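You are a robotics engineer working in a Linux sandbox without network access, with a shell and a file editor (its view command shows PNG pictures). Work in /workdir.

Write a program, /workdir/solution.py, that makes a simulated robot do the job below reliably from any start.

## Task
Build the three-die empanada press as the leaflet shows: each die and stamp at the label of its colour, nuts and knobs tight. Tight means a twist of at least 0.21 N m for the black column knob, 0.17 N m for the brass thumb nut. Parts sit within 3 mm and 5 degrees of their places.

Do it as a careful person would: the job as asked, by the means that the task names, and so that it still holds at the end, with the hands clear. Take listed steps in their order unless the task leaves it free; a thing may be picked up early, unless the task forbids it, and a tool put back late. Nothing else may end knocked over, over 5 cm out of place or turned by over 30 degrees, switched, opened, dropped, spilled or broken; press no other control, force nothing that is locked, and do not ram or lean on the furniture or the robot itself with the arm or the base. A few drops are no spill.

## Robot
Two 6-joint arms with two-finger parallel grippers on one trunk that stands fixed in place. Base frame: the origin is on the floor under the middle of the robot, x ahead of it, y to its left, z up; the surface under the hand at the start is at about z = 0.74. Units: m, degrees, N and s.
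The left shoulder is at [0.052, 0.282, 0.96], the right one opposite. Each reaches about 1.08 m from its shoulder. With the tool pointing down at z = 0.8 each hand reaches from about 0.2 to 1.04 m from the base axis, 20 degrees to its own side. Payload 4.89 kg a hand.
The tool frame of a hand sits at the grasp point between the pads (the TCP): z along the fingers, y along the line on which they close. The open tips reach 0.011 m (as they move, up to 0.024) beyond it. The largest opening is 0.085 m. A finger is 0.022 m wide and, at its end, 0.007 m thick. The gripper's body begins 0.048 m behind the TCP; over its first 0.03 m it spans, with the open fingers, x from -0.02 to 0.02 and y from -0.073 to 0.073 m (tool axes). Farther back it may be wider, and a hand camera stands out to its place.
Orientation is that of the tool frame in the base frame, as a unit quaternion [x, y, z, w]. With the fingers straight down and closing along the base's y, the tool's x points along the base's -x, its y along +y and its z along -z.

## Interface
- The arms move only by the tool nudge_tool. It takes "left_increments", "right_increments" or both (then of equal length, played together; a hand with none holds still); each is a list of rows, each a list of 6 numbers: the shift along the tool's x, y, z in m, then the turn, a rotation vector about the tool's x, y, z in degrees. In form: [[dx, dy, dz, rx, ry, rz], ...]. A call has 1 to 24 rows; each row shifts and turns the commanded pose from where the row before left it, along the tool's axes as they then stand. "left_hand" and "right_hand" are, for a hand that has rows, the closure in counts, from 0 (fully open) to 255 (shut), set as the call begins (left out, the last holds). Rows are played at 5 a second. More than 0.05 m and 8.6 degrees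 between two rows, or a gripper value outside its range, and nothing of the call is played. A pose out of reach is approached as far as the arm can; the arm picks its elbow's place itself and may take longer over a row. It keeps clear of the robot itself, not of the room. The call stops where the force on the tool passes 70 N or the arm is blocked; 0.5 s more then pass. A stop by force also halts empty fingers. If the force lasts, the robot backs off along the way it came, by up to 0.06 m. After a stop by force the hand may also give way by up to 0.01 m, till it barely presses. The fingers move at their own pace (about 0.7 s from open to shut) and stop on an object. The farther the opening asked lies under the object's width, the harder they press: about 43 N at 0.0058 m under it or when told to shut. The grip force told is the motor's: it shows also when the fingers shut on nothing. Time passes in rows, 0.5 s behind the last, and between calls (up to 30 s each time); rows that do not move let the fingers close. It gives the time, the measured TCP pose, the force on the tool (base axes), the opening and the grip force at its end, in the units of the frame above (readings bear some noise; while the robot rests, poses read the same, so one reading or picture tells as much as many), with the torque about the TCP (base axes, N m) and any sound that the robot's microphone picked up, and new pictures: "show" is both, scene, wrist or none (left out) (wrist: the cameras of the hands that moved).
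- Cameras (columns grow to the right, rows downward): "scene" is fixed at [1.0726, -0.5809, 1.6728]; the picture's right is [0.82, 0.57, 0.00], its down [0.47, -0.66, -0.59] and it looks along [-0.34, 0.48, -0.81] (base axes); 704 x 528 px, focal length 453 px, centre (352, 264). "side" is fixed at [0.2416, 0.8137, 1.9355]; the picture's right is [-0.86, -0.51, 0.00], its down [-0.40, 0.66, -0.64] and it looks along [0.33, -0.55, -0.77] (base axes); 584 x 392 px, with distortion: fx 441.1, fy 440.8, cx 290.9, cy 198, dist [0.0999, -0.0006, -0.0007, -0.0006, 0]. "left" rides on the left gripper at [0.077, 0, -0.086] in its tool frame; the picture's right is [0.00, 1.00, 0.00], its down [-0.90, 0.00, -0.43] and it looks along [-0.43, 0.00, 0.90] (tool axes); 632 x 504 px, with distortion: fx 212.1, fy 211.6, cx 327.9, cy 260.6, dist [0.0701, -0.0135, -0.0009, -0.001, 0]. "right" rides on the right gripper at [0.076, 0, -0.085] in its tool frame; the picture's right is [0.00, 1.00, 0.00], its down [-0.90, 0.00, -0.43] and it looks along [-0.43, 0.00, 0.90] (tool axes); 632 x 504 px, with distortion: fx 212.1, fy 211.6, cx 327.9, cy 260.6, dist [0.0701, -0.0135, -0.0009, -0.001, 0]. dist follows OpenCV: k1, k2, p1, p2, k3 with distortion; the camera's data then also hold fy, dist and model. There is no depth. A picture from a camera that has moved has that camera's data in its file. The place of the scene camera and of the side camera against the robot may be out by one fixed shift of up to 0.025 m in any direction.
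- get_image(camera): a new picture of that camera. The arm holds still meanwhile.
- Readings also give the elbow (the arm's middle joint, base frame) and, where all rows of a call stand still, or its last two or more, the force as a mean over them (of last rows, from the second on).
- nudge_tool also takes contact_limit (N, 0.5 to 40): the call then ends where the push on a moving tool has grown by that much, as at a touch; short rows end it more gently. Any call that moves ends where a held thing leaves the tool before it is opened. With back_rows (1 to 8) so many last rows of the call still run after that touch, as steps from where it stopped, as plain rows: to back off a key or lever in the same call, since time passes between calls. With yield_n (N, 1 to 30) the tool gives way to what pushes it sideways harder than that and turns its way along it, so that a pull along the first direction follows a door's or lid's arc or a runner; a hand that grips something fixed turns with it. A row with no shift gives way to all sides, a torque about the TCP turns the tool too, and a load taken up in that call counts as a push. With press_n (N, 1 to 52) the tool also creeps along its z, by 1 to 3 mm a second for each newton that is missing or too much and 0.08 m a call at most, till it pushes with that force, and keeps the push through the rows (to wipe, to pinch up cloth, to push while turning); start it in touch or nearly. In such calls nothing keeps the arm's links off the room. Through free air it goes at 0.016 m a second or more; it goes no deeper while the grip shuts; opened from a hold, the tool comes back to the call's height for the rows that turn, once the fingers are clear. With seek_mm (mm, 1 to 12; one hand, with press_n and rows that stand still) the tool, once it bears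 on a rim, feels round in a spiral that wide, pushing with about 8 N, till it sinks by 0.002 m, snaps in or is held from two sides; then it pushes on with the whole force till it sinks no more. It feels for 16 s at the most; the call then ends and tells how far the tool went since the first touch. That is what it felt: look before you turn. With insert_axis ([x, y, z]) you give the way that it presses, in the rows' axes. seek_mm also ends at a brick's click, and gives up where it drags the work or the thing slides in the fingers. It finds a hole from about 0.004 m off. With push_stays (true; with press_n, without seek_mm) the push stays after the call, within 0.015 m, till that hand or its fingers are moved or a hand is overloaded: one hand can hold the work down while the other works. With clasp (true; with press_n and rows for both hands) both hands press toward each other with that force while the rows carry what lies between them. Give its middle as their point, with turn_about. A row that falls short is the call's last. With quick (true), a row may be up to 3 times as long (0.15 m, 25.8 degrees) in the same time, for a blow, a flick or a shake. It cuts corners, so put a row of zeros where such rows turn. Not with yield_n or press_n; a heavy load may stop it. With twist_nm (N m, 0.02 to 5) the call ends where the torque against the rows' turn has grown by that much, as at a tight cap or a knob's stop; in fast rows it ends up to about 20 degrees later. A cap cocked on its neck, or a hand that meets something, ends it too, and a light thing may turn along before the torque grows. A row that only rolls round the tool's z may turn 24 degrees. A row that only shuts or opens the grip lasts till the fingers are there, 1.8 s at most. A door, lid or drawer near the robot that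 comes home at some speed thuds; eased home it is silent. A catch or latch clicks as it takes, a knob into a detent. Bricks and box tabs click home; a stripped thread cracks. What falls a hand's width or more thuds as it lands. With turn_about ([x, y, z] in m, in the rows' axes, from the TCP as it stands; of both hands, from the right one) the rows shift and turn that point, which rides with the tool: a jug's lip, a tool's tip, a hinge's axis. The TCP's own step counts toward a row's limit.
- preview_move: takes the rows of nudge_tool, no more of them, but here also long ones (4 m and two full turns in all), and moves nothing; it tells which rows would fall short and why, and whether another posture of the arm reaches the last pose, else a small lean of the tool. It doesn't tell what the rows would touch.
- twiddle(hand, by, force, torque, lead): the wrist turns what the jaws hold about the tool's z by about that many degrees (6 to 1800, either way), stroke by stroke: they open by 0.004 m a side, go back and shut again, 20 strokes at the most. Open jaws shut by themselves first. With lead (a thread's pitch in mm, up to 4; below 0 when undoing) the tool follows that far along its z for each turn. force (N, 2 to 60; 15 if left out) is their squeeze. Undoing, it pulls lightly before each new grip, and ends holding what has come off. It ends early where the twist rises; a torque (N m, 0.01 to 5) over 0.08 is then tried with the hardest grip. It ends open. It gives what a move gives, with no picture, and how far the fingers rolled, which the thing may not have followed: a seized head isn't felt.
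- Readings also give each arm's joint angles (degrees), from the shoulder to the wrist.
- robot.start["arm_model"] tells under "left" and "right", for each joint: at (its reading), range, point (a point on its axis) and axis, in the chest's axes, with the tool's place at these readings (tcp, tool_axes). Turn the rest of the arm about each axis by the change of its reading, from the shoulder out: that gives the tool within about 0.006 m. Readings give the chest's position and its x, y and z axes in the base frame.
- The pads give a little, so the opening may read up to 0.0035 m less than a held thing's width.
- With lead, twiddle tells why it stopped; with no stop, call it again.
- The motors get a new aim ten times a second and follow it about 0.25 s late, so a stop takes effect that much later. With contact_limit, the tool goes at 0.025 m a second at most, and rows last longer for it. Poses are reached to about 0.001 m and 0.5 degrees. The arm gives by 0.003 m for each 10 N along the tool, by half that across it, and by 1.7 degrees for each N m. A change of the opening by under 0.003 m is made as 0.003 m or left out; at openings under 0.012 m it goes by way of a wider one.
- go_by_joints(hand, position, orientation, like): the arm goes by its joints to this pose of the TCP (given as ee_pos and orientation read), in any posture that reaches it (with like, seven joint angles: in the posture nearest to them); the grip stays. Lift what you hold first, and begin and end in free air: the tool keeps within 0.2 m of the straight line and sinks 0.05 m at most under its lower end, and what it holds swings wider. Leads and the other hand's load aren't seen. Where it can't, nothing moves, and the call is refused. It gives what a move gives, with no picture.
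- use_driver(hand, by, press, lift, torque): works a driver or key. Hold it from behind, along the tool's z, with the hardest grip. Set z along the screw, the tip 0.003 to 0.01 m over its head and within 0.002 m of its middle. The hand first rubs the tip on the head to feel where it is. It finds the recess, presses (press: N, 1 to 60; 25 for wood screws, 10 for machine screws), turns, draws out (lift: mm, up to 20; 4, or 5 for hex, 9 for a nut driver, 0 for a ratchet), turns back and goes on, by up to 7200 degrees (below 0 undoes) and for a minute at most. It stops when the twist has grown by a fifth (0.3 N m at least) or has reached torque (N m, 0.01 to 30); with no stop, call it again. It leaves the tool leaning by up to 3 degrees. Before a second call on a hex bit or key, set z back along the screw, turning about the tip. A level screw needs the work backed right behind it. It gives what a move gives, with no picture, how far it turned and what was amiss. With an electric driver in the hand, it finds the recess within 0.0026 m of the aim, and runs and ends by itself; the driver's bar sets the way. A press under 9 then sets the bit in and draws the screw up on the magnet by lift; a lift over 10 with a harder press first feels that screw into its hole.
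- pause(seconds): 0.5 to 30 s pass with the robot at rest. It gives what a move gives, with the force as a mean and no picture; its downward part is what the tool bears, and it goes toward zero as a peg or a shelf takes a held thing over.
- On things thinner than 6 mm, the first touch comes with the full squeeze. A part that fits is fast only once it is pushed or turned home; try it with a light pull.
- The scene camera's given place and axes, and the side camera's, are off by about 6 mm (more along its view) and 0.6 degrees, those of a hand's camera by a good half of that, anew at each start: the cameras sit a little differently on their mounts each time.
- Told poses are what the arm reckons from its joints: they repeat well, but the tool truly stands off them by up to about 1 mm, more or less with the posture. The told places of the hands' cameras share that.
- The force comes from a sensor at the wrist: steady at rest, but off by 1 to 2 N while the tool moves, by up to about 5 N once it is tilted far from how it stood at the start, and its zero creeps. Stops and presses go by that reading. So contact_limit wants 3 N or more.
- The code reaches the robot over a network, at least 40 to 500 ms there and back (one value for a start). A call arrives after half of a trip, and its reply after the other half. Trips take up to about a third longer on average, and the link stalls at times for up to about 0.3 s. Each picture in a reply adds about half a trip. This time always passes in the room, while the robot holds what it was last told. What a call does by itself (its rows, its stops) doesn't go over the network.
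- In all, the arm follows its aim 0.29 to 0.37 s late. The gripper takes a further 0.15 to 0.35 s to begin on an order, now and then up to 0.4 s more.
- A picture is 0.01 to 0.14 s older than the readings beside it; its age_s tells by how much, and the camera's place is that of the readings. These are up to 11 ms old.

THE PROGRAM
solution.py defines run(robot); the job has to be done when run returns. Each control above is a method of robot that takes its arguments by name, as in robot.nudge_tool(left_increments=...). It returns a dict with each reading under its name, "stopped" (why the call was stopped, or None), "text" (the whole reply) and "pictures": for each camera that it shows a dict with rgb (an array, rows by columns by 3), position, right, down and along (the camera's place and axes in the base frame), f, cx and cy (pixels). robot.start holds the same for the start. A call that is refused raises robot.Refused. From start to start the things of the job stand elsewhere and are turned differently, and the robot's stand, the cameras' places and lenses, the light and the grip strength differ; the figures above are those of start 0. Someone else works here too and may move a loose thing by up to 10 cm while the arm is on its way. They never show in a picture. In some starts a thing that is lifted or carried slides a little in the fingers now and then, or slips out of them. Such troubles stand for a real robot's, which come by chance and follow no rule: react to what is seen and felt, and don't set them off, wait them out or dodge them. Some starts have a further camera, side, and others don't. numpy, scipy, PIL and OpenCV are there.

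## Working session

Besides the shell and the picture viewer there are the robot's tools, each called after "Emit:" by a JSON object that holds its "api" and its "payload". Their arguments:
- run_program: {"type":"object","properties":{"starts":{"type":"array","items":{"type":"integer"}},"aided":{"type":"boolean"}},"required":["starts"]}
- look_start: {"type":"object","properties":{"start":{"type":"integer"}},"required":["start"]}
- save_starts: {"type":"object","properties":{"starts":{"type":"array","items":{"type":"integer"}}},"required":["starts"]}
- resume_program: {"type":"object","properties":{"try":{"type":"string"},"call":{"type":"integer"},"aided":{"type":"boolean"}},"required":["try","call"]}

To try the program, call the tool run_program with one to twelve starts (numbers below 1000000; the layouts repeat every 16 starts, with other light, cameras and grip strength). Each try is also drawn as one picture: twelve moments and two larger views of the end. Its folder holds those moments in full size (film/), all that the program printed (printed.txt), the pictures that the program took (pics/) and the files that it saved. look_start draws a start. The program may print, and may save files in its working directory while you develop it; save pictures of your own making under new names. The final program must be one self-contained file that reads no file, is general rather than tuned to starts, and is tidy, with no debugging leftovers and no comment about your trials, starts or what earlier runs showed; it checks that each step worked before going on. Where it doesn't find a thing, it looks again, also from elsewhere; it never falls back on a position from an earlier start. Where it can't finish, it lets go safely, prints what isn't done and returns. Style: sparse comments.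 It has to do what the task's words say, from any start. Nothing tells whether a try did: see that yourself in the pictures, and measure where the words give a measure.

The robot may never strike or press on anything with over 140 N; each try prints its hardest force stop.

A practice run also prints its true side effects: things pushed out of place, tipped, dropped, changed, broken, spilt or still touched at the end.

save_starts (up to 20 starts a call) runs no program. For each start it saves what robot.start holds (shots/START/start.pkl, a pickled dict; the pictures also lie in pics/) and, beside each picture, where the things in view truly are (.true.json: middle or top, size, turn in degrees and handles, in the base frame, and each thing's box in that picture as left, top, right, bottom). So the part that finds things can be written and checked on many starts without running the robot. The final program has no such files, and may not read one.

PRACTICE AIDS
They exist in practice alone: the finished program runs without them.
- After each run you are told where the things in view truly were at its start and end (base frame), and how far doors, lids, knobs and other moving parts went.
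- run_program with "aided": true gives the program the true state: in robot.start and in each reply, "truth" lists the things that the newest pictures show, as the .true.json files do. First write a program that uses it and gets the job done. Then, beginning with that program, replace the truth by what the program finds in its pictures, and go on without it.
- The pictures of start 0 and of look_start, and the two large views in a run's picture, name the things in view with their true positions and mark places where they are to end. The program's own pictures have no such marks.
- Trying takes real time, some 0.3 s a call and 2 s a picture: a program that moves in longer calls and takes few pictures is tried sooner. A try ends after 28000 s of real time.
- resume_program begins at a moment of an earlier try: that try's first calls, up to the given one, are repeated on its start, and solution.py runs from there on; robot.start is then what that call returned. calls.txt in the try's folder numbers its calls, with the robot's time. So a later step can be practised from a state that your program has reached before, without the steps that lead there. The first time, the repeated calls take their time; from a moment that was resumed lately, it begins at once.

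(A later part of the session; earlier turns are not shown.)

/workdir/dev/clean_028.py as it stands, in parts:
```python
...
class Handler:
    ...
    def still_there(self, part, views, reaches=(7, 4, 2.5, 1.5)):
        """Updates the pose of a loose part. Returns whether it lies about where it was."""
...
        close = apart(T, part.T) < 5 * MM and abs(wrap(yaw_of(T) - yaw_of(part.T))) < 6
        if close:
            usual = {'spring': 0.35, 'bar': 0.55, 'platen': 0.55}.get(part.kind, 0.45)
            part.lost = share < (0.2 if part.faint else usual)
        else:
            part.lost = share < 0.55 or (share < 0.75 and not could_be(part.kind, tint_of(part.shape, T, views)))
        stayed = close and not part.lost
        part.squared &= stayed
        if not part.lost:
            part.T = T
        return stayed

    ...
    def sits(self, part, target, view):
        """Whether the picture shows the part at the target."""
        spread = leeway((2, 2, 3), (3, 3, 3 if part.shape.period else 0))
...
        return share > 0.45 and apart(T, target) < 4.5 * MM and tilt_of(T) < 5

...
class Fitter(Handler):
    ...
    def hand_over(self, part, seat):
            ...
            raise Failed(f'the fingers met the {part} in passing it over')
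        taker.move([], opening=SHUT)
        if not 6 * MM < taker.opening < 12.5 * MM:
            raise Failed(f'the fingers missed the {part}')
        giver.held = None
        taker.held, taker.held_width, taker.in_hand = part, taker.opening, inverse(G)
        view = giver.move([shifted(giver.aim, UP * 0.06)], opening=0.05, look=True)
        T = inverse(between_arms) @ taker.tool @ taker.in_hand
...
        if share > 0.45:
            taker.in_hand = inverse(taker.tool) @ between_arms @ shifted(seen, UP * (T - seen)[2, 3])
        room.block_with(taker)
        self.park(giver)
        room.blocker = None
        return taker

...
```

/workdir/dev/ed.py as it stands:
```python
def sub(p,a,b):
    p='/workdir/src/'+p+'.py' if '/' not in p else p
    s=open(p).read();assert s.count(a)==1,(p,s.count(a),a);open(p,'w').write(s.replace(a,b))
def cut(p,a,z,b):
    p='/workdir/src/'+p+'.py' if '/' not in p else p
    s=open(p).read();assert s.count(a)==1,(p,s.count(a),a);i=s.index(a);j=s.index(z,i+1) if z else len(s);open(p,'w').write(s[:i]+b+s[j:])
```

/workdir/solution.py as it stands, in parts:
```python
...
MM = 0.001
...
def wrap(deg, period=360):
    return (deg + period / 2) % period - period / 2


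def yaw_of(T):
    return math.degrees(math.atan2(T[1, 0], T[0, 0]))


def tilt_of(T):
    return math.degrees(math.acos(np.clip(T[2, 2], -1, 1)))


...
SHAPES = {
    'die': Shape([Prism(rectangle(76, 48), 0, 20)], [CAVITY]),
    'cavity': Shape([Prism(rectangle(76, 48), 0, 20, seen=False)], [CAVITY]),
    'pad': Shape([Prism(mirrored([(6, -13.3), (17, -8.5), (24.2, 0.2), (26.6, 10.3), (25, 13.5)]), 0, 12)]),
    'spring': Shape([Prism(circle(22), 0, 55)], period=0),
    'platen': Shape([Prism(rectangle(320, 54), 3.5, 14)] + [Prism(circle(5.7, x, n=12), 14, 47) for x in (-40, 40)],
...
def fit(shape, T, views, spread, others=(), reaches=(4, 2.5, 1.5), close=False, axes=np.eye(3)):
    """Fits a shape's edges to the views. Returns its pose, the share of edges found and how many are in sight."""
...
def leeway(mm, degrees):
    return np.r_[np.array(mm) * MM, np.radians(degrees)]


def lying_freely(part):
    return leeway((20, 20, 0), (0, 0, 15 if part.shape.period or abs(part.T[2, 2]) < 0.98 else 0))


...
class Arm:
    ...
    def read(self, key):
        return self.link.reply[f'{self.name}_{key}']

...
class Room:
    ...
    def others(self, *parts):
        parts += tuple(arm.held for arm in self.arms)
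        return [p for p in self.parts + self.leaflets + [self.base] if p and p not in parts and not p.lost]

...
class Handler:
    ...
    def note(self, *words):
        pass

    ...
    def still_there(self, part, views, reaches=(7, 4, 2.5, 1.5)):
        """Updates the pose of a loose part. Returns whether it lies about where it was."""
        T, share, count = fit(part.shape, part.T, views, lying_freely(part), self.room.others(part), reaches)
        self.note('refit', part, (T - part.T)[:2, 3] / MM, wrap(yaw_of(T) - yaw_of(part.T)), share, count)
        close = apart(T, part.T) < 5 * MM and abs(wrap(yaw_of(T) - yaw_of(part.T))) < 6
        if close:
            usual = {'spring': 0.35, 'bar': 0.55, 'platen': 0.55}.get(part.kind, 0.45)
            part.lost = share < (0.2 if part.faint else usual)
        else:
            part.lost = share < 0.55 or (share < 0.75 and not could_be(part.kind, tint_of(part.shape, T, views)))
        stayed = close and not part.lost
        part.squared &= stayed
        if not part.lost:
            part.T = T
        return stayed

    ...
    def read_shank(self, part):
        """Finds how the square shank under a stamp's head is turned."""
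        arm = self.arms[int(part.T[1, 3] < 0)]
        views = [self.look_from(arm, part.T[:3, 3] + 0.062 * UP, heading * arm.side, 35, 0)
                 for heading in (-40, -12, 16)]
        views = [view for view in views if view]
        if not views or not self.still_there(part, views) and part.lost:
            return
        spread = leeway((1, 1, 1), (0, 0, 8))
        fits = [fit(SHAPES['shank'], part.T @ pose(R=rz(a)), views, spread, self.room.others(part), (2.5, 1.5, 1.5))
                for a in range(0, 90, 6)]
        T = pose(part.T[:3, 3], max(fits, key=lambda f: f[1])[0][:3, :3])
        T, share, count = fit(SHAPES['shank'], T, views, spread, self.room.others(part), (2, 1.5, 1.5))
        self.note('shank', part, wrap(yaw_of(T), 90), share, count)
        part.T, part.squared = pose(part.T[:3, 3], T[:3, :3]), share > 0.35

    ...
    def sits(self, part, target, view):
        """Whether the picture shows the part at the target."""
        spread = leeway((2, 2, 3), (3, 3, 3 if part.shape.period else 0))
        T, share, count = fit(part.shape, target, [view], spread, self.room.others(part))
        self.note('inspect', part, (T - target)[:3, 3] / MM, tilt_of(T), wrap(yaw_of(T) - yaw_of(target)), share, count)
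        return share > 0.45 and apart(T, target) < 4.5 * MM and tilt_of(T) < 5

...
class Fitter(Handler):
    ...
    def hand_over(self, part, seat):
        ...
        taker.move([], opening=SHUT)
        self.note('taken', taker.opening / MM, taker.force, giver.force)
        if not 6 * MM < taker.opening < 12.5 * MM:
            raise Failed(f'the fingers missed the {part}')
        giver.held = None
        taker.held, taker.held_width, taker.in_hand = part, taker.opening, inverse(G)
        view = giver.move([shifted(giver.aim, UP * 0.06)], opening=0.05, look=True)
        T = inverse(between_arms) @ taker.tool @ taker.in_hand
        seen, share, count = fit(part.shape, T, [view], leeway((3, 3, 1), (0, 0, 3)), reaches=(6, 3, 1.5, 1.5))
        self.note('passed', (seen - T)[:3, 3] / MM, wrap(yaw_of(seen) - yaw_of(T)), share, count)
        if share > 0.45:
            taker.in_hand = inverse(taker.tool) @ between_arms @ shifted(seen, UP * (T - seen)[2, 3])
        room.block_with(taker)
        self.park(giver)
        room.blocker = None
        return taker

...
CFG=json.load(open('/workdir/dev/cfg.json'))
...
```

```bash
cd /workdir; python3 dev/final.py; wc -l solution.py; grep -n "note\|pickle\|open(\|truth\|CFG" solution.py; grep -n "print(" solution.py; grep -n "#" solution.py | cut -c1-160; sed -n 1,60p solution.py; cp solution.py dev/clean_035.py
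```

```text
unused local still_there count
unused local read_shank count
unused local sits count
unused local hand_over count
2303 lines
2302 solution.py
718:def footprint(part, margin=0.0):
727:    return cv2.intersectConvexConvex(footprint(a, margin), footprint(b))[0] > 25
2285:                print(f'{name}: {trouble}')
2298:        print('not done: ' + ', '.join(step[0] for step in steps) if steps else 'the press is built')
21:# ---------------------------------------------------------------- frames
102:# ---------------------------------------------------------------- arm and gripper
165:# ---------------------------------------------------------------- shapes of the parts
306:# Parts whose underside shows when they have tipped over.
311:# Carries prisms whose outline is drawn in y and z, and whose height runs along x.
358:# ---------------------------------------------------------------- pictures
596:# ---------------------------------------------------------------- finding things
602:# Where a fit may start from, against the place that the top face suggests.
770:# ---------------------------------------------------------------- finding a part that may lie any way up
772:# What the prisms of a part look like, where that is not its flavour's colour.
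775:# The tilts at which a part comes to rest on a level top.
1013:# ---------------------------------------------------------------- moving an arm
1154:# ---------------------------------------------------------------- planning
1157:# Per kind: where the pads meet (x, y), the height of their lowest corner, the width there (all mm),
1158:# the headings of the hand against the part, and a cost. The platen swings in a grip that is askew,
1159:# and the bar in one that is far from its middle.
1173:# The lean and spin of the hand, and what they cost: the camera sees best from above the part.
1178:# The most that a plan may ask of the last joint; the rest of its range is kept for corrections.
1513:# ---------------------------------------------------------------- handling parts
1584:    # ------------------------------------------------------------ survey
1647:    # ------------------------------------------------------------ keeping track
1763:    # ------------------------------------------------------------ taking and leaving
1984:# ---------------------------------------------------------------- turning knobs and nuts
2084:    # ------------------------------------------------------------ from hand to hand
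2108:        # The more upright the pads, the longer their hold on the bar's sides.
2147:# ---------------------------------------------------------------- the job
"""Assembles the three-die empanada press, guided by the two hand cameras and the wrist force."""
import contextlib
import functools
import itertools
import math

import cv2
import numpy as np
from scipy.ndimage import gaussian_filter, label as label_patches, map_coordinates
from scipy.spatial.distance import cdist
from scipy.spatial.transform import Rotation

MM = 0.001
UP = np.array([0.0, 0.0, 1.0])


class Failed(Exception):
    """A step did not work out; it may be tried again."""


# ---------------------------------------------------------------- frames

def rx(deg):
    c, s = math.cos(math.radians(deg)), math.sin(math.radians(deg))
    return np.array([[1, 0, 0], [0, c, -s], [0, s, c]])


def ry(deg):
    c, s = math.cos(math.radians(deg)), math.sin(math.radians(deg))
    return np.array([[c, 0, s], [0, 1, 0], [-s, 0, c]])


def rz(deg):
    c, s = math.cos(math.radians(deg)), math.sin(math.radians(deg))
    return np.array([[c, -s, 0], [s, c, 0], [0, 0, 1]])


def from_rotvec(v):
    return cv2.Rodrigues(np.array(v, float))[0]


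def rotvec(R):
    return Rotation.from_matrix(R).as_rotvec()


def pose(p=(0, 0, 0), R=None):
    T = np.eye(4)
    T[:3, 3] = p
    if R is not None:
        T[:3, :3] = R
    return T


def inverse(T):
    return pose(-T[:3, :3].T @ T[:3, 3], T[:3, :3].T)


def apply(T, points):
    return np.asarray(points) @ T[:3, :3].T + T[:3, 3]
```

```bash
cd /workdir; python3 - <<'E'
exec(open('/workdir/dev/ed.py').read())
sub('f_job',"""        T, share, count = fit(part.shape, part.T, views, lying_freely(part), self.room.others(part), reaches)
        self.note('refit', part, (T - part.T)[:2, 3] / MM, wrap(yaw_of(T) - yaw_of(part.T)), share, count)""","""        T, share, _ = fit(part.shape, part.T, views, lying_freely(part), self.room.others(part), reaches)
        self.note('refit', part, (T - part.T)[:2, 3] / MM, wrap(yaw_of(T) - yaw_of(part.T)), share)""")
sub('f_job',"""        T, share, count = fit(SHAPES['shank'], T, views, spread, self.room.others(part), (2, 1.5, 1.5))
        self.note('shank', part, wrap(yaw_of(T), 90), share, count)""","""        T, share, _ = fit(SHAPES['shank'], T, views, spread, self.room.others(part), (2, 1.5, 1.5))
        self.note('shank', part, wrap(yaw_of(T), 90), share)""")
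sub('f_job',"""        T, share, count = fit(part.shape, target, [view], spread, self.room.others(part))
        self.note('inspect', part, (T - target)[:3, 3] / MM, tilt_of(T), wrap(yaw_of(T) - yaw_of(target)), share, count)""","""        T, share, _ = fit(part.shape, target, [view], spread, self.room.others(part))
        self.note('inspect', part, (T - target)[:3, 3] / MM, tilt_of(T), wrap(yaw_of(T) - yaw_of(target)), share)""")
sub('f_more',"""        seen, share, count = fit(part.shape, T, [view], leeway((3, 3, 1), (0, 0, 3)), reaches=(6, 3, 1.5, 1.5))
        self.note('passed', (seen - T)[:3, 3] / MM, wrap(yaw_of(seen) - yaw_of(T)), share, count)""","""        seen, share, _ = fit(part.shape, T, [view], leeway((3, 3, 1), (0, 0, 3)), reaches=(6, 3, 1.5, 1.5))
        self.note('passed', (seen - T)[:3, 3] / MM, wrap(yaw_of(seen) - yaw_of(T)), share)""")
E
python3 dev/final.py; sed -n 60,360p solution.py
```

```text
2303 lines


def shifted(T, d):
    return pose(T[:3, 3] + d, T[:3, :3])


def turned(T, R, centre):
    return pose(centre + R @ (T[:3, 3] - centre), R @ T[:3, :3])


def spun(T, deg, centre):
    return turned(T, rz(deg), centre)


def between(A, B, step, turn):
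    """Poses from just after A up to B, no more than a step and a turn (degrees) apart."""
    d, v = B[:3, 3] - A[:3, 3], rotvec(A[:3, :3].T @ B[:3, :3])
    n = max(1, math.ceil(max(np.linalg.norm(d) / step, math.degrees(np.linalg.norm(v)) / turn) - 1e-6))
    return [pose(A[:3, 3] + d * k / n, A[:3, :3] @ from_rotvec(v * k / n)) for k in range(1, n + 1)]


def wrap(deg, period=360):
    return (deg + period / 2) % period - period / 2


def yaw_of(T):
    return math.degrees(math.atan2(T[1, 0], T[0, 0]))


def tilt_of(T):
    return math.degrees(math.acos(np.clip(T[2, 2], -1, 1)))


def apart(A, B):
    return float(np.linalg.norm(A[:2, 3] - B[:2, 3]))


def tool_axes(heading, lean, spin):
    """Fingers leaning towards a heading. Spin 0 has the camera below the hand, 180 above it."""
    return rz(heading) @ ry(-lean) @ rz(spin) @ np.diag([-1.0, 1.0, -1.0])


# ---------------------------------------------------------------- arm and gripper

JOINT_LOW = np.array([-168, -93, 0, 8, -64, -168, -173.5])
JOINT_HIGH = np.array([168, 110, 0, 162, 271, 168, 173.5])
UPPER_ARM, FOREARM, WRIST_OFFSET, WRIST_LINK, HAND = 0.425, 0.392, 0.134, 0.1, 0.242
FLIP_TOOL = np.diag([-1.0, 1.0, -1.0])


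def shoulder(side):
    return np.array([0.06, 0.42 * side, 0.96])


def joints_for(side, T, flipped=False):
    """Joint angles for a tool pose, or None where it is out of reach."""
    w = T[:3, 3] - HAND * T[:3, 2] - shoulder(side)
    r = math.hypot(w[0], w[1])
    if r < 0.25:
        return None
    pan = math.degrees(math.atan2(w[1], w[0]) + side * math.asin(WRIST_OFFSET / r))
    M = rz(-pan) @ T[:3, :3] @ FLIP_TOOL
    sway = math.degrees(math.asin(max(-1.0, min(1.0, -M[1, 2]))))
    pitch = math.degrees(math.atan2(M[0, 2], M[2, 2]))
    roll = math.degrees(math.atan2(M[1, 0], M[1, 1]))
    if flipped:
        sway, pitch, roll = 180 - sway, pitch + 180, roll + 180
    u = math.sqrt(r * r - WRIST_OFFSET ** 2) - WRIST_LINK * math.cos(math.radians(pitch))
    v = w[2] + WRIST_LINK * math.sin(math.radians(pitch))
    c = (u * u + v * v - UPPER_ARM ** 2 - FOREARM ** 2) / (2 * UPPER_ARM * FOREARM)
    if abs(c) > 1:
        return None
    bend = math.acos(c)
    lift = math.atan2(u, v) - math.atan2(FOREARM * math.sin(bend), UPPER_ARM + FOREARM * c)
    lift, bend = math.degrees(lift), math.degrees(bend)
    q = np.array([-side * pan, lift, 0, bend, (lift + bend - pitch + 76) % 360 - 76,
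                  wrap(90 + side * sway), wrap(side * roll)])
    return q if (q >= JOINT_LOW).all() and (q <= JOINT_HIGH).all() else None


def arm_at(side, q):
    """The tool pose, and balls (x, y, z, radius) that cover the forearm and the wrist."""
    A = rz(-side * q[0])
    B = A @ ry(q[1] + q[3] - q[4])
    R = B @ rx(side * (q[5] - 90)) @ rz(side * q[6]) @ FLIP_TOOL
    elbow = shoulder(side) + A @ ry(q[1])[:, 2] * UPPER_ARM
    forearm_end = elbow + A @ ry(q[1] + q[3])[:, 2] * FOREARM
    knuckle = forearm_end - side * WRIST_OFFSET * A[:, 1]
    wrist = knuckle + WRIST_LINK * B[:, 0]
    chain = [(elbow, forearm_end, 0.05), (forearm_end + side * 0.02 * A[:, 1], knuckle, 0.046),
             (knuckle - 0.03 * B[:, 0], wrist, 0.047), (wrist - 0.02 * R[:, 2], wrist + 0.11 * R[:, 2], 0.046)]
    f = np.linspace(0, 1, 6)[:, None]
    balls = np.vstack([np.c_[a + (b - a) * f, np.full(6, r)] for a, b, r in chain])
    return pose(wrist + HAND * R[:, 2], R), balls


def tip_reach(opening):
    """How far the finger tips lie beyond the TCP."""
    return math.sqrt(0.0575 ** 2 - (opening / 2 - 0.0057) ** 2) - 0.033


def counts(opening):
    return int(np.clip(round(255 * (1 - opening / 0.085)), 0, 255))


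# ---------------------------------------------------------------- shapes of the parts

def rectangle(w, h, x=0.0, y=0.0):
    return np.array([[-w, -h], [w, -h], [w, h], [-w, h]]) / 2 + [x, y]


def circle(diameter, x=0.0, y=0.0, n=24):
    a = np.arange(n) * 2 * np.pi / n
    return np.c_[np.cos(a), np.sin(a)] * diameter / 2 / math.cos(math.pi / n) + [x, y]


def mirrored(half):
    return np.array(half + [(-x, y) for x, y in reversed(half)], float)


def outline(polygon, coarseness=1.0):
    """Points along a polygon, with their tangents and outward normals."""
    points, tangents = [], []
    for a, b in zip(polygon, np.roll(polygon, -1, 0)):
        length = np.linalg.norm(b - a)
        n = max(1, round(min(length / (3.5 * MM), math.sqrt(length / (0.3 * MM))) / coarseness))
        points += [a + (b - a) * (k + 0.5) / n for k in range(n)]
        tangents += [(b - a) / length] * n
    tangents = np.array(tangents)
    return np.array(points), tangents, tangents[:, ::-1] * [1, -1]


def with_z(xy, z):
    return np.c_[xy, np.full(len(xy), z)]


class Prism:
    """An upright convex prism, given in mm. The upright edges of a smooth one show only in its outline."""

    def __init__(self, polygon, z0, z1, seen=True, smooth=False):
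        self.polygon, self.z0, self.z1, self.seen = np.array(polygon) * MM, z0 * MM, z1 * MM, seen
        self.smooth = smooth or len(polygon) > 8
        side = np.roll(self.polygon, -1, 0) - self.polygon
        self.normals = side[:, ::-1] * [1, -1] / np.linalg.norm(side, axis=1, keepdims=True)
        self.planes = np.vstack([with_z(self.normals, 0), UP, -UP])
        self.offsets = np.r_[(self.normals * self.polygon).sum(1), self.z1, -self.z0]
        self.corners = np.vstack([with_z(self.polygon, self.z0), with_z(self.polygon, self.z1)])
        self.low, self.high = self.corners.min(0), self.corners.max(0)

    def edges(self):
        """Rows of: point, tangent, the normals of the two faces that meet there, and whether they crease."""
        p, t, n = outline(self.polygon)
        rows = [np.c_[with_z(p, z), with_z(t, 0), with_z(n, 0), np.tile(face, (len(p), 1)), np.ones(len(p))]
                for z, face in ((self.z1, UP), (self.z0, -UP))]
        count = max(2, min(8, round((self.z1 - self.z0) / (4 * MM))))
        m = len(self.polygon)
        for k in range(count):
            z = self.z0 + (self.z1 - self.z0) * (k + 0.5) / count
            rows.append(np.c_[with_z(self.polygon, z), np.tile(UP, (m, 1)), with_z(self.normals, 0),
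                              with_z(np.roll(self.normals, 1, 0), 0), np.full(m, not self.smooth)])
        return np.vstack(rows)

    def hides(self, points, eye, margin):
        """Which of the points lie behind this prism, grown by the margin, as seen from the eye."""
        gap = self.offsets + margin - points @ self.planes.T
        rate = (eye - points) @ self.planes.T
        t = gap / np.where(np.abs(rate) < 1e-12, 1e-12, rate)
        enter = np.where(rate < 0, t, 0).max(1)
        leave = np.where(rate >= 0, t, 1).min(1)
        return leave > np.maximum(enter, 0)

    def ranges(self, eye, rays):
        """How far the rays go from the eye before they meet this prism."""
        rate = rays @ np.float32(self.planes.T)
        t = np.float32(self.offsets - self.planes @ eye) / np.where(np.abs(rate) < 1e-9, 1e-9, rate)
        enter = np.where(rate < 0, t, 0).max(-1)
        return np.where(np.where(rate >= 0, t, 9).min(-1) > enter, enter, np.inf)

    def distance(self, points):
        flat = (points[:, :2] @ self.normals.T - self.offsets[:-2]).max(1)
        if not self.smooth:
            box = np.maximum(self.low[:2] - points[:, :2], points[:, :2] - self.high[:2])
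            flat = np.where((box > 0).all(1), np.hypot(box[:, 0], box[:, 1]), flat)
        tall = np.maximum(self.z0 - points[:, 2], points[:, 2] - self.z1)
        return np.where((flat > 0) & (tall > 0), np.hypot(flat, tall), np.maximum(flat, tall))


class Shape:
    """Prisms, the first being the main body, and outlines (marks) on its top face."""

    def __init__(self, prisms, marks=(), period=360, bore=None):
        self.prisms, self.period = prisms, period
        body = prisms[0]
        self.top, self.height = body.z1, max(p.z1 for p in prisms)
        self.marks = [np.array(m) * MM for m in marks]
        rows = [p.edges() for p in prisms if p.seen]
        for p, t, _ in map(outline, self.marks):
            rows.append(np.c_[with_z(p, self.top), with_z(t, 0), np.tile([0, 0, 1, 0, 0, 1, 1], (len(p), 1))])
        if bore:
            p, t, _ = outline(circle(bore, n=20) * MM)
            rows.append(np.c_[with_z(p, 0), with_z(t, 0), np.tile([0, 0, -1, 0, 0, -1, 1], (len(p), 1))])
        self.edges = np.vstack(rows)
        self.corners = np.vstack([p.corners for p in prisms])
        self.radius = float(np.linalg.norm(self.corners[:, :2], axis=1).max())
        self.centre = np.array([0, 0, self.height / 2])
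        face = outline(body.polygon)
        self.face = with_z(face[0] - 3 * MM * face[2], self.top)
        e = body.edges()
        e = e[np.random.default_rng(0).permutation(len(e))[:110]]
        outwards = e[:, 6:9] + e[:, 9:12]
        self.skin = np.c_[e[:, :3], outwards / np.linalg.norm(outwards, axis=1, keepdims=True)]

    def edges_seen(self, eye):
        e = self.edges
        a, b = (((eye - e[:, :3]) * e[:, k:k + 3]).sum(1) > 0 for k in (6, 9))
        e = e[(a != b) | (a & b & (e[:, 12] > 0))]
        if len(self.prisms) > 1:
            e = e[~np.any([p.hides(e[:, :3], eye, -0.3 * MM) for p in self.prisms], 0)]
        return e[:, :3], e[:, 3:6]


STATIONS = (-80 * MM, 0.0, 80 * MM)
COLUMNS = (-145 * MM, 145 * MM)
STUDS = (-40 * MM, 40 * MM)
PLATEN_Z = 68 * MM
CAVITY = mirrored([(6.3, -11.5), (17.5, -6.6), (25.3, 2), (28, 13.3), (25.6, 17.4)])
SHAPES = {
    'die': Shape([Prism(rectangle(76, 48), 0, 20)], [CAVITY]),
    'cavity': Shape([Prism(rectangle(76, 48), 0, 20, seen=False)], [CAVITY]),
    'pad': Shape([Prism(mirrored([(6, -13.3), (17, -8.5), (24.2, 0.2), (26.6, 10.3), (25, 13.5)]), 0, 12)]),
    'spring': Shape([Prism(circle(22), 0, 55)], period=0),
    'platen': Shape([Prism(rectangle(320, 54), 3.5, 14)] + [Prism(circle(5.7, x, n=12), 14, 47) for x in (-40, 40)],
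                    [circle(16.8, -145, n=16), circle(12.8, 145, n=16), [(-125, 0), (-115, -22), (-105, 0)]]
                    + [rectangle(17.8, 17.8, x) for x in (-80, 0, 80)]),
    'collar': Shape([Prism(circle(26), 0, 9)], [circle(8.6, n=12)], period=0),
    'knob': Shape([Prism(circle(30), 7, 22), Prism(circle(17), 0, 7, seen=False)], period=0),
    'stamp': Shape([Prism(circle(28), 22, 34), Prism(rectangle(15, 15), 0, 22, seen=False)], period=0),
    'shank': Shape([Prism(rectangle(14.9, 14.9), 0.5, 22, smooth=True), Prism(circle(28), 22, 34, seen=False)],
                   period=90),
    'bar': Shape([Prism(rectangle(196, 24), 0, 10)], [circle(7.6, x, n=12) for x in (-40, 40)], period=180),
    'nut': Shape([Prism(circle(22.7), 5, 19), Prism(circle(15), 0, 5, seen=False)], period=0),
    'base': Shape([Prism(rectangle(338, 102), 0, 18)]
                  + [Prism(circle(d, x), 18, 83) for d, x in ((15, -145), (11, 145))]
                  + [Prism(circle(7, x, n=12), 83, 103) for x in (-145, 145)], period=180),
    'leaflet': Shape([Prism([(-3, 0), (340, 0), (167, 340)], -222, 222)]),
}
# Parts whose underside shows when they have tipped over.
WHOLE = {kind: Shape([Prism(p.polygon / MM, p.z0 / MM, p.z1 / MM) for p in SHAPES[kind].prisms], period=0, bore=bore)
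         for kind, bore in (('knob', 7.6), ('nut', 6), ('stamp', None))}
LABELS = [rectangle(60, 14.3, x / MM, -40) * MM for x in STATIONS]

# Carries prisms whose outline is drawn in y and z, and whose height runs along x.
SIDEWAYS = pose(R=np.array([[0.0, 0, 1], [1, 0, 0], [0, 1, 0]]))


def finger_prisms(opening):
    """The gripper as prisms, beginning with the two finger tips."""
    w, t = opening / 2 / MM, tip_reach(opening) / MM
    pieces = [([(w, t), (w, t - 38), (w + 15, t - 38), (w + 7.5, t)], 11),
              ([(w + 2, t - 37), (w + 2, t - 52), (w + 31, t - 64), (w + 29, t - 52), (w + 15, t - 30)], 14),
              ([(w + 1, t - 42), (7, -60), (7, -74), (w + 14, -74), (w + 14, t - 42)], 20),
              ([(w + 12, t - 39), (w + 31, t - 58), (62 + w / 4, -72), (60, -88), (20, -88)], 14)]
    prisms = [Prism(cv2.convexHull(np.float32(points) * np.float32([side, 1]))[:, 0].astype(float), -half, half)
              for points, half in pieces for side in (1, -1)]
    return prisms + [Prism(rectangle(76, 38, 0, -115), -38, 38), Prism(rectangle(70, 48, 0, -72), -20, 20),
                     Prism(rectangle(34, 38, 0, -101), -55, -30)]


@functools.lru_cache(maxsize=None)
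def hand_balls(opening_mm):
    """Balls that cover the gripper and its camera, as rows (x, y, z, radius) in the tool frame."""
    balls = [[0.075, y, -0.102, 0.03] for y in (-0.015, 0.015)] + [[0.045, 0, -0.115, 0.025]]
    for k, prism in enumerate(finger_prisms(opening_mm * MM)):
        step, radius = (5.6 * MM, 0) if k < 2 else (10 * MM, 3 * MM)
        ring = np.vstack([np.linspace(a, b, math.ceil(np.linalg.norm(b - a) / step), endpoint=False)
                          for a, b in zip(prism.polygon, np.roll(prism.polygon, -1, 0))])
        for x in np.linspace(prism.z0, prism.z1, math.ceil((prism.z1 - prism.z0) / step) + 1):
            balls += [[x, y, z, radius] for y, z in ring]
    return np.array(balls)


class Part:
    def __init__(self, kind, T, colour=None, fitted=False):
        self.kind, self.shape, self.T, self.colour = kind, SHAPES[kind], T, colour
        self.fitted, self.lost, self.faint, self.squared, self.turned = fitted, False, False, False, 0.0

    @property
    def centre(self):
        return apply(self.T, self.shape.centre)

    @property
    def corners(self):
        return apply(self.T, self.shape.corners)

    def __str__(self):
        return f'{self.colour} {self.kind}' if self.colour else self.kind


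# ---------------------------------------------------------------- pictures

TABLE_Z = 0.74
```

```bash
cd /workdir; sed -n 596,1012p solution.py
```

```text
# ---------------------------------------------------------------- finding things

HUES = {'red': 8, 'orange': 50, 'yellow': 76, 'green': 122, 'blue': -128}
LABEL_EDGE = {'red': (1, -0.5, 0), 'yellow': (1, 0, -0.5), 'green': (0, 1, -1)}
STOCK = {'platen': 1, 'bar': 1, 'die': 3, 'pad': 3, 'stamp': 3, 'knob': 2, 'collar': 2, 'nut': 2, 'spring': 2}
FLAVOURS = ('red', 'yellow', 'green')
# Where a fit may start from, against the place that the top face suggests.
SEEDS = {'die': [pose(), pose(R=rz(180))], 'platen': [pose(), pose(R=rz(180))],
         'spring': [pose()] + [pose(7 * MM * rz(a)[:, 0]) for a in range(0, 360, 60)]}


def hue_off(tint, colour):
    return np.abs(wrap(np.degrees(np.arctan2(tint[..., 2], tint[..., 1])) - HUES[colour]))


def flavour_of(tint):
    return min(FLAVOURS, key=lambda c: hue_off(tint, c))


def could_be(kind, tint):
    """Whether a tint on the top face suits a kind of part."""
    light, vivid = tint[..., 0], np.hypot(tint[..., 1], tint[..., 2])

    def near(colour, degrees):
        return (hue_off(tint, colour) < degrees) & (vivid > 0.16)
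    if kind in ('die', 'stamp'):
        return near('red', 24) | near('yellow', 20) | near('green', 26)
    if kind in ('platen', 'pad'):
        return (vivid < 0.4) & (light > (0.03 if kind == 'pad' else -0.9))
    if kind in ('knob', 'spring'):
        return (vivid < 0.45) & (light < (-0.35 if kind == 'knob' else -0.15))
    return {'base': near('green', 40), 'bar': near('blue', 35), 'collar': near('orange', 17),
            'nut': near('yellow', 22)}[kind]


def find_base(views, table):
    shape = SHAPES['base']
    plane = Plane(views, table + shape.top, BENCH_LOW, BENCH_HIGH)
    green = cv2.blur(could_be('base', plane.tint).astype(np.float32), (35, 35))
    places = plane.match(shape, green > 0.7, 1)
    if not places:
        return None
    x, y, yaw, _ = places[0]
    _, T, tints = max((find_labels(plane, pose([x, y, table], rz(yaw + turn))) for turn in (0, 180)),
                      key=lambda found: found[0])
    return T, min(itertools.permutations(FLAVOURS), key=lambda order: sum(map(hue_off, tints, order)))


def find_labels(plane, T):
    """Shifts the base to where its labels stand out most. Returns their contrast, that pose and their tints."""
    shifts = np.mgrid[-24:25:1.5, -24:25:1.5].reshape(2, -1).T * MM
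    p, _, n = map(np.vstack, zip(*(outline(label) for label in LABELS)))
    inside, outside = (sample(plane.tint, (apply(T, with_z(p + d * MM * n, 0))[:, :2] + shifts[:, None] - plane.low)
                              / plane.CELL)[..., 1:] for d in (-2.5, 2.5))
    ground = np.median(outside, axis=1, keepdims=True)
    contrast = (np.linalg.norm(inside - ground, axis=2) - np.linalg.norm(outside - ground, axis=2)).mean(1)
    best = contrast.argmax()
    tints = [np.r_[0, np.median(part, axis=0)] for part in np.split(inside[best], len(LABELS))]
    return contrast[best], shifted(T, np.r_[shifts[best], 0]), tints


def calibrate(views, T, order, height_doubt):
    """Fits one camera's mount, and the base as that arm reckons it, to the labels."""
    shape, mount = SHAPES['base'], views[0].mount
    pieces = [outline(label, 0.4) for label in LABELS]
    points = with_z(np.vstack([p[0] for p in pieces]), shape.top + 0.5 * MM)
    tangents = with_z(np.vstack([p[1] for p in pieces]), 0)
    weights = np.vstack([np.tile(LABEL_EDGE[c], (len(p[0]), 1)) for c, p in zip(order, pieces)])
    spread = np.r_[[6 * MM] * 3, [0.01] * 3, 0.02, 0.02, height_doubt, 0, 0, 0.1]
    x, base = np.r_[mount, np.zeros(6)], Part('base', T, fitted=True)
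    for reach in (8, 8, 6, 4, 3, 2, 2):
        base.T = now = moved(T, x[6:], T[:3, 3])
        found = []
        for view in views:
            keep = view.shows(apply(now, points), [base])
            if keep.sum() > 20:
                p = points[keep]
                found.append((view, p, *view.edges_near(apply(now, p), tangents[keep] @ now[:3, :3].T, reach,
                                                        weights[keep])))
        if len(found) < 3:
            raise Failed('the labels of the base are not in sight')
        weight = trust(np.concatenate([f[4] for f in found]))

        def residuals(x):
            mount[:] = x[:6]
            at = moved(T, x[6:], T[:3, 3])
            return np.concatenate([((v.project(apply(at, p)) - uv) * n).sum(1) for v, p, uv, n, _ in found]), weight
        x = solve(residuals, x, spread, reach / 6)
    if np.median(np.abs(residuals(x)[0])) > 0.6 or np.abs(mount[:3]).max() > 0.02:
        raise Failed('the pictures of the labels do not agree')
    return moved(T, x[6:], T[:3, 3])


def largest_patch(plane, mask):
    """The convex outline of the mask's largest patch, thin lines and specks left out."""
    mask = cv2.morphologyEx(np.uint8(mask & plane.seen), cv2.MORPH_OPEN, np.ones((11, 11), np.uint8))
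    if not mask.any():
        raise Failed('the table and the leaflet are not in sight')
    _, labels, stats, _ = cv2.connectedComponentsWithStats(cv2.dilate(mask, np.ones((15, 15), np.uint8)))
    cells = np.argwhere((labels == 1 + stats[1:, cv2.CC_STAT_AREA].argmax()) & (mask > 0))[:, ::-1]
    return cv2.approxPolyDP(cv2.convexHull(np.float32(plane.low + cells * Plane.CELL)), 4 * MM, True)[:, 0]


def find_bench(views, base):
    """The outline of the plain table top, and the leaflet that stands behind the base."""
    ground = Plane(views, base[2, 3], BENCH_LOW, BENCH_HIGH)
    light, vivid = ground.tint[..., 0], np.hypot(ground.tint[..., 1], ground.tint[..., 2])
    bench = largest_patch(ground, (vivid < 0.07) & (np.abs(light + 0.1) < 0.45))
    cells = np.indices(light.shape)[::-1].reshape(2, -1).T
    x, y, _ = apply(inverse(base), with_z(ground.low + cells * Plane.CELL, 0)).T.reshape(3, *light.shape)
    behind = (y > 0.05) & (y < 0.2) & (np.abs(x) < 0.45)
    paper = largest_patch(ground, behind & (vivid > 0.09) & (hue_off(ground.tint, 'orange') < 40) & (light > -0.6))
    sides = np.roll(paper, -1, 0) - paper
    k = (sides @ base[:2, 0]).argmax()
    foot = pose(np.r_[paper[k] + sides[k] / 2, base[2, 3]], rz(math.degrees(math.atan2(sides[k, 1], sides[k, 0]))))
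    return bench, Part('leaflet', foot @ SIDEWAYS, fitted=True)


def inside(polygon, xy):
    return cv2.pointPolygonTest(polygon, (float(xy[0]), float(xy[1])), True)


def footprint(part, margin=0.0):
    xy = part.corners[:, None, :2] + circle(2 * margin, n=8)
    return cv2.convexHull(np.float32(xy.reshape(-1, 2) / MM))


def clash(a, b, margin=0.0):
    """Whether the footprints of two parts come nearer than the margin."""
    if apart(a.T, b.T) > a.shape.radius + b.shape.radius + a.shape.height + b.shape.height + margin:
        return False
    return cv2.intersectConvexConvex(footprint(a, margin), footprint(b))[0] > 25


def nearest_views(shape, T, views, count=4):
    """The nearest views that show a part; those of one camera if possible, as the arms do not quite agree."""
    near = sorted(views, key=lambda v: np.linalg.norm(v.camera[:3, 3] - T[:3, 3]))
    near = [v for v in near if v.shows(apply(T, shape.face)).mean() > 0.5]
    own = [v for v in near if v.mount is near[0].mount]
    return (own if len(own) > 1 else near)[:count]


def detect(wanted, views, table, known, low=BENCH_LOW, high=BENCH_HIGH):
    """Finds upright parts on the table, as many of each kind as wanted, clear of the known ones."""
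    ground = Plane(views, table, low, high)
    plain = (np.hypot(ground.tint[..., 1], ground.tint[..., 2]) < 0.13) & (np.abs(ground.tint[..., 0] + 0.2) < 0.55)
    seen = cv2.blur(ground.seen.astype(np.float32), (61, 61))
    on_table = cv2.blur((plain & ground.seen).astype(np.float32), (61, 61)) > 0.4 * seen
    places = []
    for kind, count in wanted.items():
        shape = SHAPES[kind]
        plane = Plane(views, table + shape.top, low, high)
        gate = on_table & (cv2.blur(np.abs(plane.edge), (21, 21)) > 0.08)
        window = int(0.7 * np.ptp(shape.prisms[0].polygon[:, 1]) / Plane.CELL) | 1
        gate &= cv2.blur(could_be(kind, plane.tint).astype(np.float32), (window, window)) > 0.45
        places += [(merit, kind, pose([x, y, table], rz(yaw)))
                   for x, y, yaw, merit in plane.match(shape, gate, 4 * count + 6)]
    found = []
    for merit, kind, T in sorted(places, key=lambda p: -p[0]):
        shape, part = SHAPES[kind], Part(kind, T)
        if sum(p.kind == kind for p in found) == wanted[kind] or any(clash(part, p) for p in known + found):
            continue
        near = nearest_views(shape, T, views)
        part.T, share, _ = max((fit(shape, T @ seed, near, lying_freely(part), known + found)
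                                for seed in SEEDS.get(kind, [pose()])), key=lambda f: f[1])
        tint = tint_of(shape, part.T, near)
        if share < 0.55 or share + merit < (0.9 if kind == 'spring' else 1.15) or not could_be(kind, tint):
            continue
        if kind in ('die', 'stamp'):
            part.colour = flavour_of(tint)
        found.append(part)
    return found


# ---------------------------------------------------------------- finding a part that may lie any way up

# What the prisms of a part look like, where that is not its flavour's colour.
LOOKS = {'collar': ['orange'], 'nut': ['yellow', 'yellow'], 'bar': ['blue'], 'pad': ['white'], 'spring': ['dark'],
         'knob': ['dark', 'yellow'], 'platen': ['white'], 'base': ['teal']}
# The tilts at which a part comes to rest on a level top.
RESTS = {'knob': (0, 47.5, 90, 180), 'nut': (0, 50, 90, 180), 'stamp': (0, 74, 180), 'die': (0, 90, 180)}
REVERSIBLE = ('spring', 'collar', 'pad', 'bar')


def ramp(value, none, full):
    return np.clip((value - none) / (full - none), 0, 1)


def looks(part):
    return [part.colour] if part.colour else LOOKS.get(part.kind, [])


def likeness(tint, look):
    light, vivid = tint[..., 0], np.hypot(tint[..., 1], tint[..., 2])
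    if look == 'white':
        return ramp(vivid, 0.32, 0.24) * ramp(tint[..., 1] + tint[..., 2], 0.06, 0.13) * ramp(light, -0.75, -0.5)
    if look == 'dark':
        return ramp(light, -0.3, -0.6) * ramp(vivid, 0.36, 0.26) * ramp(tint[..., 1], -0.12, -0.04)
    if look == 'blue':
        return ramp(hue_off(tint, look), 60, 40) * ramp(vivid, 0.1, 0.2)
    return ramp(hue_off(tint, look), 26, 17) * ramp(vivid, 0.2, 0.4)


def grown(mask, pixels):
    return cv2.dilate(np.float32(mask), np.ones((2 * pixels + 1,) * 2, np.uint8))


def depth_in(parts, points):
    return -min(prism.distance(apply(inverse(p.T), points)).min() for p in parts for prism in p.shape.prisms)


def canonical(kind, T):
    """The same pose with a reversible part the right way up, and a round one's y axis level."""
    shape = SHAPES[kind]
    if kind in REVERSIBLE and T[2, 2] < 0:
        T = T @ pose(UP * shape.height, ry(180))
    if not shape.period:
        T = pose(T[:3, 3], rz(math.degrees(math.atan2(T[1, 2], T[0, 2]))) @ ry(tilt_of(T)))
    return T


def attitudes(kind):
    """Orientations to try for a part: those in which it rests on a level top, and some in which it leans."""
    shape = SHAPES[kind]
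    if not shape.period:
        return np.array([rz(yaw) @ ry(tilt) for tilt in {25, 60, *RESTS.get(kind, (0, 90))}
                         for yaw in (range(0, 360, 20) if tilt % 180 else [0])])
    faces = [np.eye(3), rx(90), rx(-90), ry(90), rx(30), rx(-30), ry(25), ry(-25)] + [rx(180)] * (kind == 'die')
    return np.array([rz(yaw) @ face for face in faces for yaw in np.arange(0, shape.period, 0.5 / shape.radius)])


class Evidence:
    """What one view says about a part: which pixels look like it, and which of them the known parts explain."""

    def __init__(self, view, part, known, room):
        self.view, tint = view, view.tint(view.image)
        self.likes = {look: np.float32(likeness(tint, look)) for look in looks(part)}
        self.like = self.likes[looks(part)[0]]
        if part.kind == 'spring':
            disc = cv2.getStructuringElement(cv2.MORPH_ELLIPSE, (11, 11))
            self.like[:] = cv2.morphologyEx(self.like, cv2.MORPH_CLOSE, disc)
        if part.kind == 'knob':
            self.likes['yellow'] *= cv2.blur(self.like, (31, 31)) > 0.2
            self.like = np.maximum(self.like, grown(self.likes['yellow'], 1))
        self.range, alike = np.full(view.free.shape, np.inf, np.float32), np.zeros(view.free.shape, bool)
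        own = looks(part)[0]
        for other in known:
            for prism, look in itertools.zip_longest(other.shape.prisms, looks(other)):
                depth = view.depth(prism, other.T)
                same = look == own or look is None and (other.kind == 'leaflet' or own in ('dark', 'white'))
                alike[depth < self.range] = same
                self.range = np.minimum(self.range, depth)
        for label, flavour in zip(LABELS, room.flavours):
            if flavour == own:
                alike |= view.depth(Prism(label / MM, 18, 19), room.base.T) < self.range
        off_table = np.isinf(np.minimum(self.range, view.depth(Prism(room.bench / MM, -1, 0), pose(UP * room.table))))
        self.telling = view.free * (1 - 0.8 * grown(alike | off_table, 2) * (self.like > 0.3))

    def at(self, points):
        """How much an image of points looks like the part, and what weight that has."""
        q = cv2.transform(np.float32(points), np.float32(inverse(self.view.camera)[:3]))
        uv = self.view.pixels(q)
        in_front = np.linalg.norm(q, axis=-1) < sample(np.minimum(self.range, 9), uv) + 3 * MM
        return sample(self.like, uv), sample(self.telling, uv) * in_front

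    def overlap(self, part, T):
        """For each of the part's looks: the areas that its picture at this pose shares with, and covers with, it."""
        depths = np.array([self.view.depth(prism, T) for prism in part.shape.prisms])
        nearest = depths.min(0)
        covered = self.range < np.minimum(nearest, nearest.min() + 0.02) - 3 * MM
        around = grown(np.isfinite(nearest), 5) * self.telling * ~covered
        areas = []
        for look, like in self.likes.items():
            mask = np.any([np.isfinite(d) & (d == nearest) for d, own in zip(depths, looks(part)) if own == look], 0)
            areas.append([(np.minimum(like, mask) * around).sum(), (np.maximum(like, mask) * around).sum()])
        return np.array(areas)


class Search:
    """Looks for one part among the known ones, by its colour and its edges in several views at once."""

    def __init__(self, part, room, seat):
        self.part, self.room, self.seat, self.known = part, room, seat, room.others(part)
        self.shape, self.evidence = WHOLE.get(part.kind, part.shape), {}

    def study(self, views):
        for view in views:
            if view not in self.evidence:
                self.evidence[view] = Evidence(view, self.part, self.known, self.room)
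        return [self.evidence[view] for view in views]

    def agreement(self, views, points):
        """How well the views agree that the points lie in the part."""
        likes, weights = np.array([evidence.at(points) for evidence in self.study(views)]).swapaxes(0, 1)
        total = weights.sum(0)
        return ((likes * weights).sum(0) / (total + 0.15)) ** 3 * ramp(total, 1.0, 1.6)

    def leads(self, views, low, high):
        """Spots that are worth a closer look, each with poses that the part may have there."""
        part = self.part
        T, share, count = fit(self.shape, part.T, views, leeway((4, 4, 2), (5, 5, 5)), self.known)
        if share > 0.6 and count > 30:
            yield apply(T, self.shape.centre), [T]
        for other in detect({part.kind: STOCK[part.kind]}, views, self.room.table, self.known, low, high):
            if other.colour == part.colour:
                yield other.centre, [other.T]
        if self.seat and apart(part.T, self.seat.T) < 0.03:
            yield apply(self.seat.T, part.shape.centre), []
        if part.kind != 'platen':
            yield from ((point, []) for point in self.spots(views, low, high, 3))
        yield np.r_[part.centre[:2], self.room.table + 0.03], []

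    def spots(self, views, low, high, count):
        """Where the part may be, best first."""
        cell, found = 3 * MM, []
        xs, ys = (np.arange(a, b, cell) for a, b in zip(low, high))
        for z in np.arange(6, 125, 7) * MM:
            points = np.stack(np.broadcast_arrays(xs[None], ys[:, None], self.room.table + z), -1)
            agreed = self.agreement(views, points)
            merit = cv2.GaussianBlur(agreed, (0, 0), 5.5 * MM / cell)
            merit -= 0.8 * cv2.GaussianBlur(agreed, (0, 0), (min(self.shape.radius, 0.04) + 0.016) / cell)
            peaks = (merit >= grown(merit, 2)) & (merit > 0.1)
            found += zip(merit[peaks] - 0.5 * z, points[peaks])
        chosen = []
        for _, point in sorted(found, key=lambda f: -f[0]):
            if len(chosen) < count and all(np.linalg.norm(point - c) > 0.025 + self.shape.radius for c in chosen):
                if inside(self.room.bench, point) > -0.01 and depth_in(self.known, [point]) < 3 * MM:
                    chosen.append(point)
        return chosen

    def level_seeds(self, views, near):
        """Poses around those at which the top face, laid level at some height, matches best."""
        shape, places = self.shape, []
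        for z in self.room.table + np.arange(0, 0.11, 0.008):
            plane = Plane(views, z + shape.top, near[:2] - 0.26, near[:2] + 0.26)
            gate = np.linalg.norm(np.indices(plane.seen.shape) * Plane.CELL - 0.26, axis=0) < 0.07
            places += [(merit, pose([x, y, z], rz(yaw))) for x, y, yaw, merit in plane.match(shape, gate, 1)]
        tilts = [np.eye(3), rx(15), rx(-15), *map(ry, (4, -4, 9, -9))]
        return [T @ pose(R=tilt @ rz(turn)) for _, T in sorted(places, key=lambda p: -p[0])[:5]
                for tilt in tilts for turn in (0, 180)]

    def seeds(self, views, near):
        """Poses in which the part fills the space that the views leave for it."""
        shape, table, skin = self.shape, self.room.table, self.part.shape.skin
        cell, reach = 1.5 * MM + shape.radius / 60, shape.radius * (2 if shape.period else 1) + shape.height / 2 + 0.015
        tall = 0.085 if self.part.kind == 'die' else 0.05
        low = np.r_[near[:2] - reach, max(table, near[2] - tall)]
        grid = np.stack(np.meshgrid(*map(np.arange, low, near + [reach, reach, tall], [cell] * 3), indexing='ij'), -1)
        hull = self.agreement(views, grid.reshape(len(grid), -1, 3)).reshape(grid.shape[:3])
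        smooth = gaussian_filter(hull, 6 * MM / cell)
        for other in self.known:
            if depth_in([other], [near]) > -1.5 * reach:
                points = apply(inverse(other.T), grid.reshape(-1, 3))
                hull.flat[np.any([prism.distance(points) < 0 for prism in other.shape.prisms], 0)] = -1
        signs, middle = np.repeat([1 / len(skin), -0.6 / len(skin)], len(skin)), skin[:, :3].mean(0)
        probes = np.vstack([skin[:, :3] - 2 * MM * skin[:, 3:], skin[:, :3] + 3 * MM * skin[:, 3:]]) - middle

        def merit(R, p):
            at = np.einsum('nij,mj->nmi', R, probes) + p[:, None]
            values = map_coordinates(hull, ((at - low) / cell).reshape(-1, 3).T, order=1).reshape(at.shape[:2])
            values[:, len(skin):].clip(0, None, values[:, len(skin):])
            return values @ signs - 30 * np.maximum(table - (R[:, 2] @ (shape.corners - middle).T).min(1) - p[:, 2], 0)

        patches = label_patches(smooth > 0.55 * smooth.max())[0]
        core = patches == patches.flat[(smooth * np.exp(-((grid - near) ** 2).sum(-1) / reach ** 2)).argmax()]
        R = attitudes(self.part.kind)
        p = np.tile(grid[core].mean(0), (len(R), 1))
        dice, values = np.random.default_rng(0), merit(R, p)
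        for spread in np.geomspace(1, 0.12, 60):
            turns = Rotation.from_rotvec(dice.normal(0, spread * min(0.03, MM / shape.radius), p.shape))
            other = turns.as_matrix() @ R, p + dice.normal(0, 3 * MM * spread, p.shape)
            trial = merit(*other)
            better = trial > values
            R[better], p[better], values[better] = other[0][better], other[1][better], trial[better]
        best = np.argsort(-values)[:12 if shape.radius > 0.02 or self.part.kind == 'spring' else 40]
        return [canonical(self.part.kind, pose(p[k] - R[k] @ middle, R[k])) for k in best]

    def rate(self, views, T, share):
        if self.part.kind == 'platen':
            return 2 * share
        both, either = sum(evidence.overlap(self.part, T) for evidence in self.study(views)).T
        doubt = 0.02 * either.sum()
        overlap = (both + doubt * (np.arange(len(both)) > 0)) / (either + doubt + 1)
        points = apply(T, self.shape.edges[:, :3])
        sunk = max(self.room.table - points[:, 2].min(), depth_in(self.known, points))
        unsupported = 0 if self.seat and self.seat.holds(T) else ramp(abs(sunk), 2 * MM, 6 * MM)
        resting = min(abs(tilt_of(T) - tilt) for tilt in RESTS.get(self.part.kind, (0, 90))) < 6
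        return share + overlap.mean() + 0.1 * resting - 0.2 * unsupported

    def facing(self, views, T):
        """Of the four ways in which a die fills the same block, the one that has the cavity where it is seen."""
        def merit(way):
            _, share, count = fit(SHAPES['cavity'], way, views, leeway([0.5] * 3, [0.5] * 3), self.known, (2, 1.5))
            return share if count > 20 else 0.4
        return max([T] + [T @ turned(pose(), R(180), self.shape.centre) for R in (rx, ry, rz)], key=merit)

    def identify(self, views, near, guesses):
        """The merit of the pose that fits best near a spot, and that pose."""
        kind, shape = self.part.kind, self.shape
        if self.seat and np.linalg.norm(self.seat.T[:2, 3] - near[:2]) < 0.03:
            guesses = [*guesses, self.seat.T, shifted(self.seat.T, UP * 6 * MM)]
        seeds = [*guesses, *(self.level_seeds if kind == 'platen' else self.seeds)(views, near)]
        if kind == 'stamp':
            seeds += [T @ pose(R=rz(a)) for T in seeds if abs(T[2, 2]) > 0.9 for a in (30, 60)]
        if kind == 'bar':
            seeds = [T @ pose([x, 0, 0]) for T in seeds[:len(guesses) + 2] for x in np.arange(-60, 61, 6) * MM]
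        spread, axes, starts = leeway((3, 3, 3), (8, 8, 8)), [0, 2] if shape.period else [2], []
        rough = [fit(shape, T, views, spread, self.known, (5, 3)) for T in seeds]
        for T, _, _ in sorted(rough, key=lambda f: -f[1]):
            if len(starts) < 8 and all(np.abs(T - other)[:3, axes].max() > 0.15 for other in starts):
                starts.append(T)
        fits = [fit(shape, T, views, spread, self.known, (3, 2, 1.5)) for T in starts]
        if kind == 'die':
            fits = [fit(shape, self.facing(views, T), views, spread, self.known, (2, 1.5)) for T, _, _ in fits]
        return max(((self.rate(views, T, share), canonical(kind, T)) for T, share, _ in fits),
                   key=lambda r: r[0], default=(0, None))
```

```bash
cd /workdir; cp solution.py dev/clean_035.py; grep -c "CFG\|self.note" solution.py; tail -5 solution.py; md5sum solution.py
```

```text
0
        print('not done: ' + ', '.join(step[0] for step in steps) if steps else 'the press is built')


def run(robot):
    Job(robot).build()
42d020d84914437e42276f95327847e9  solution.py
```

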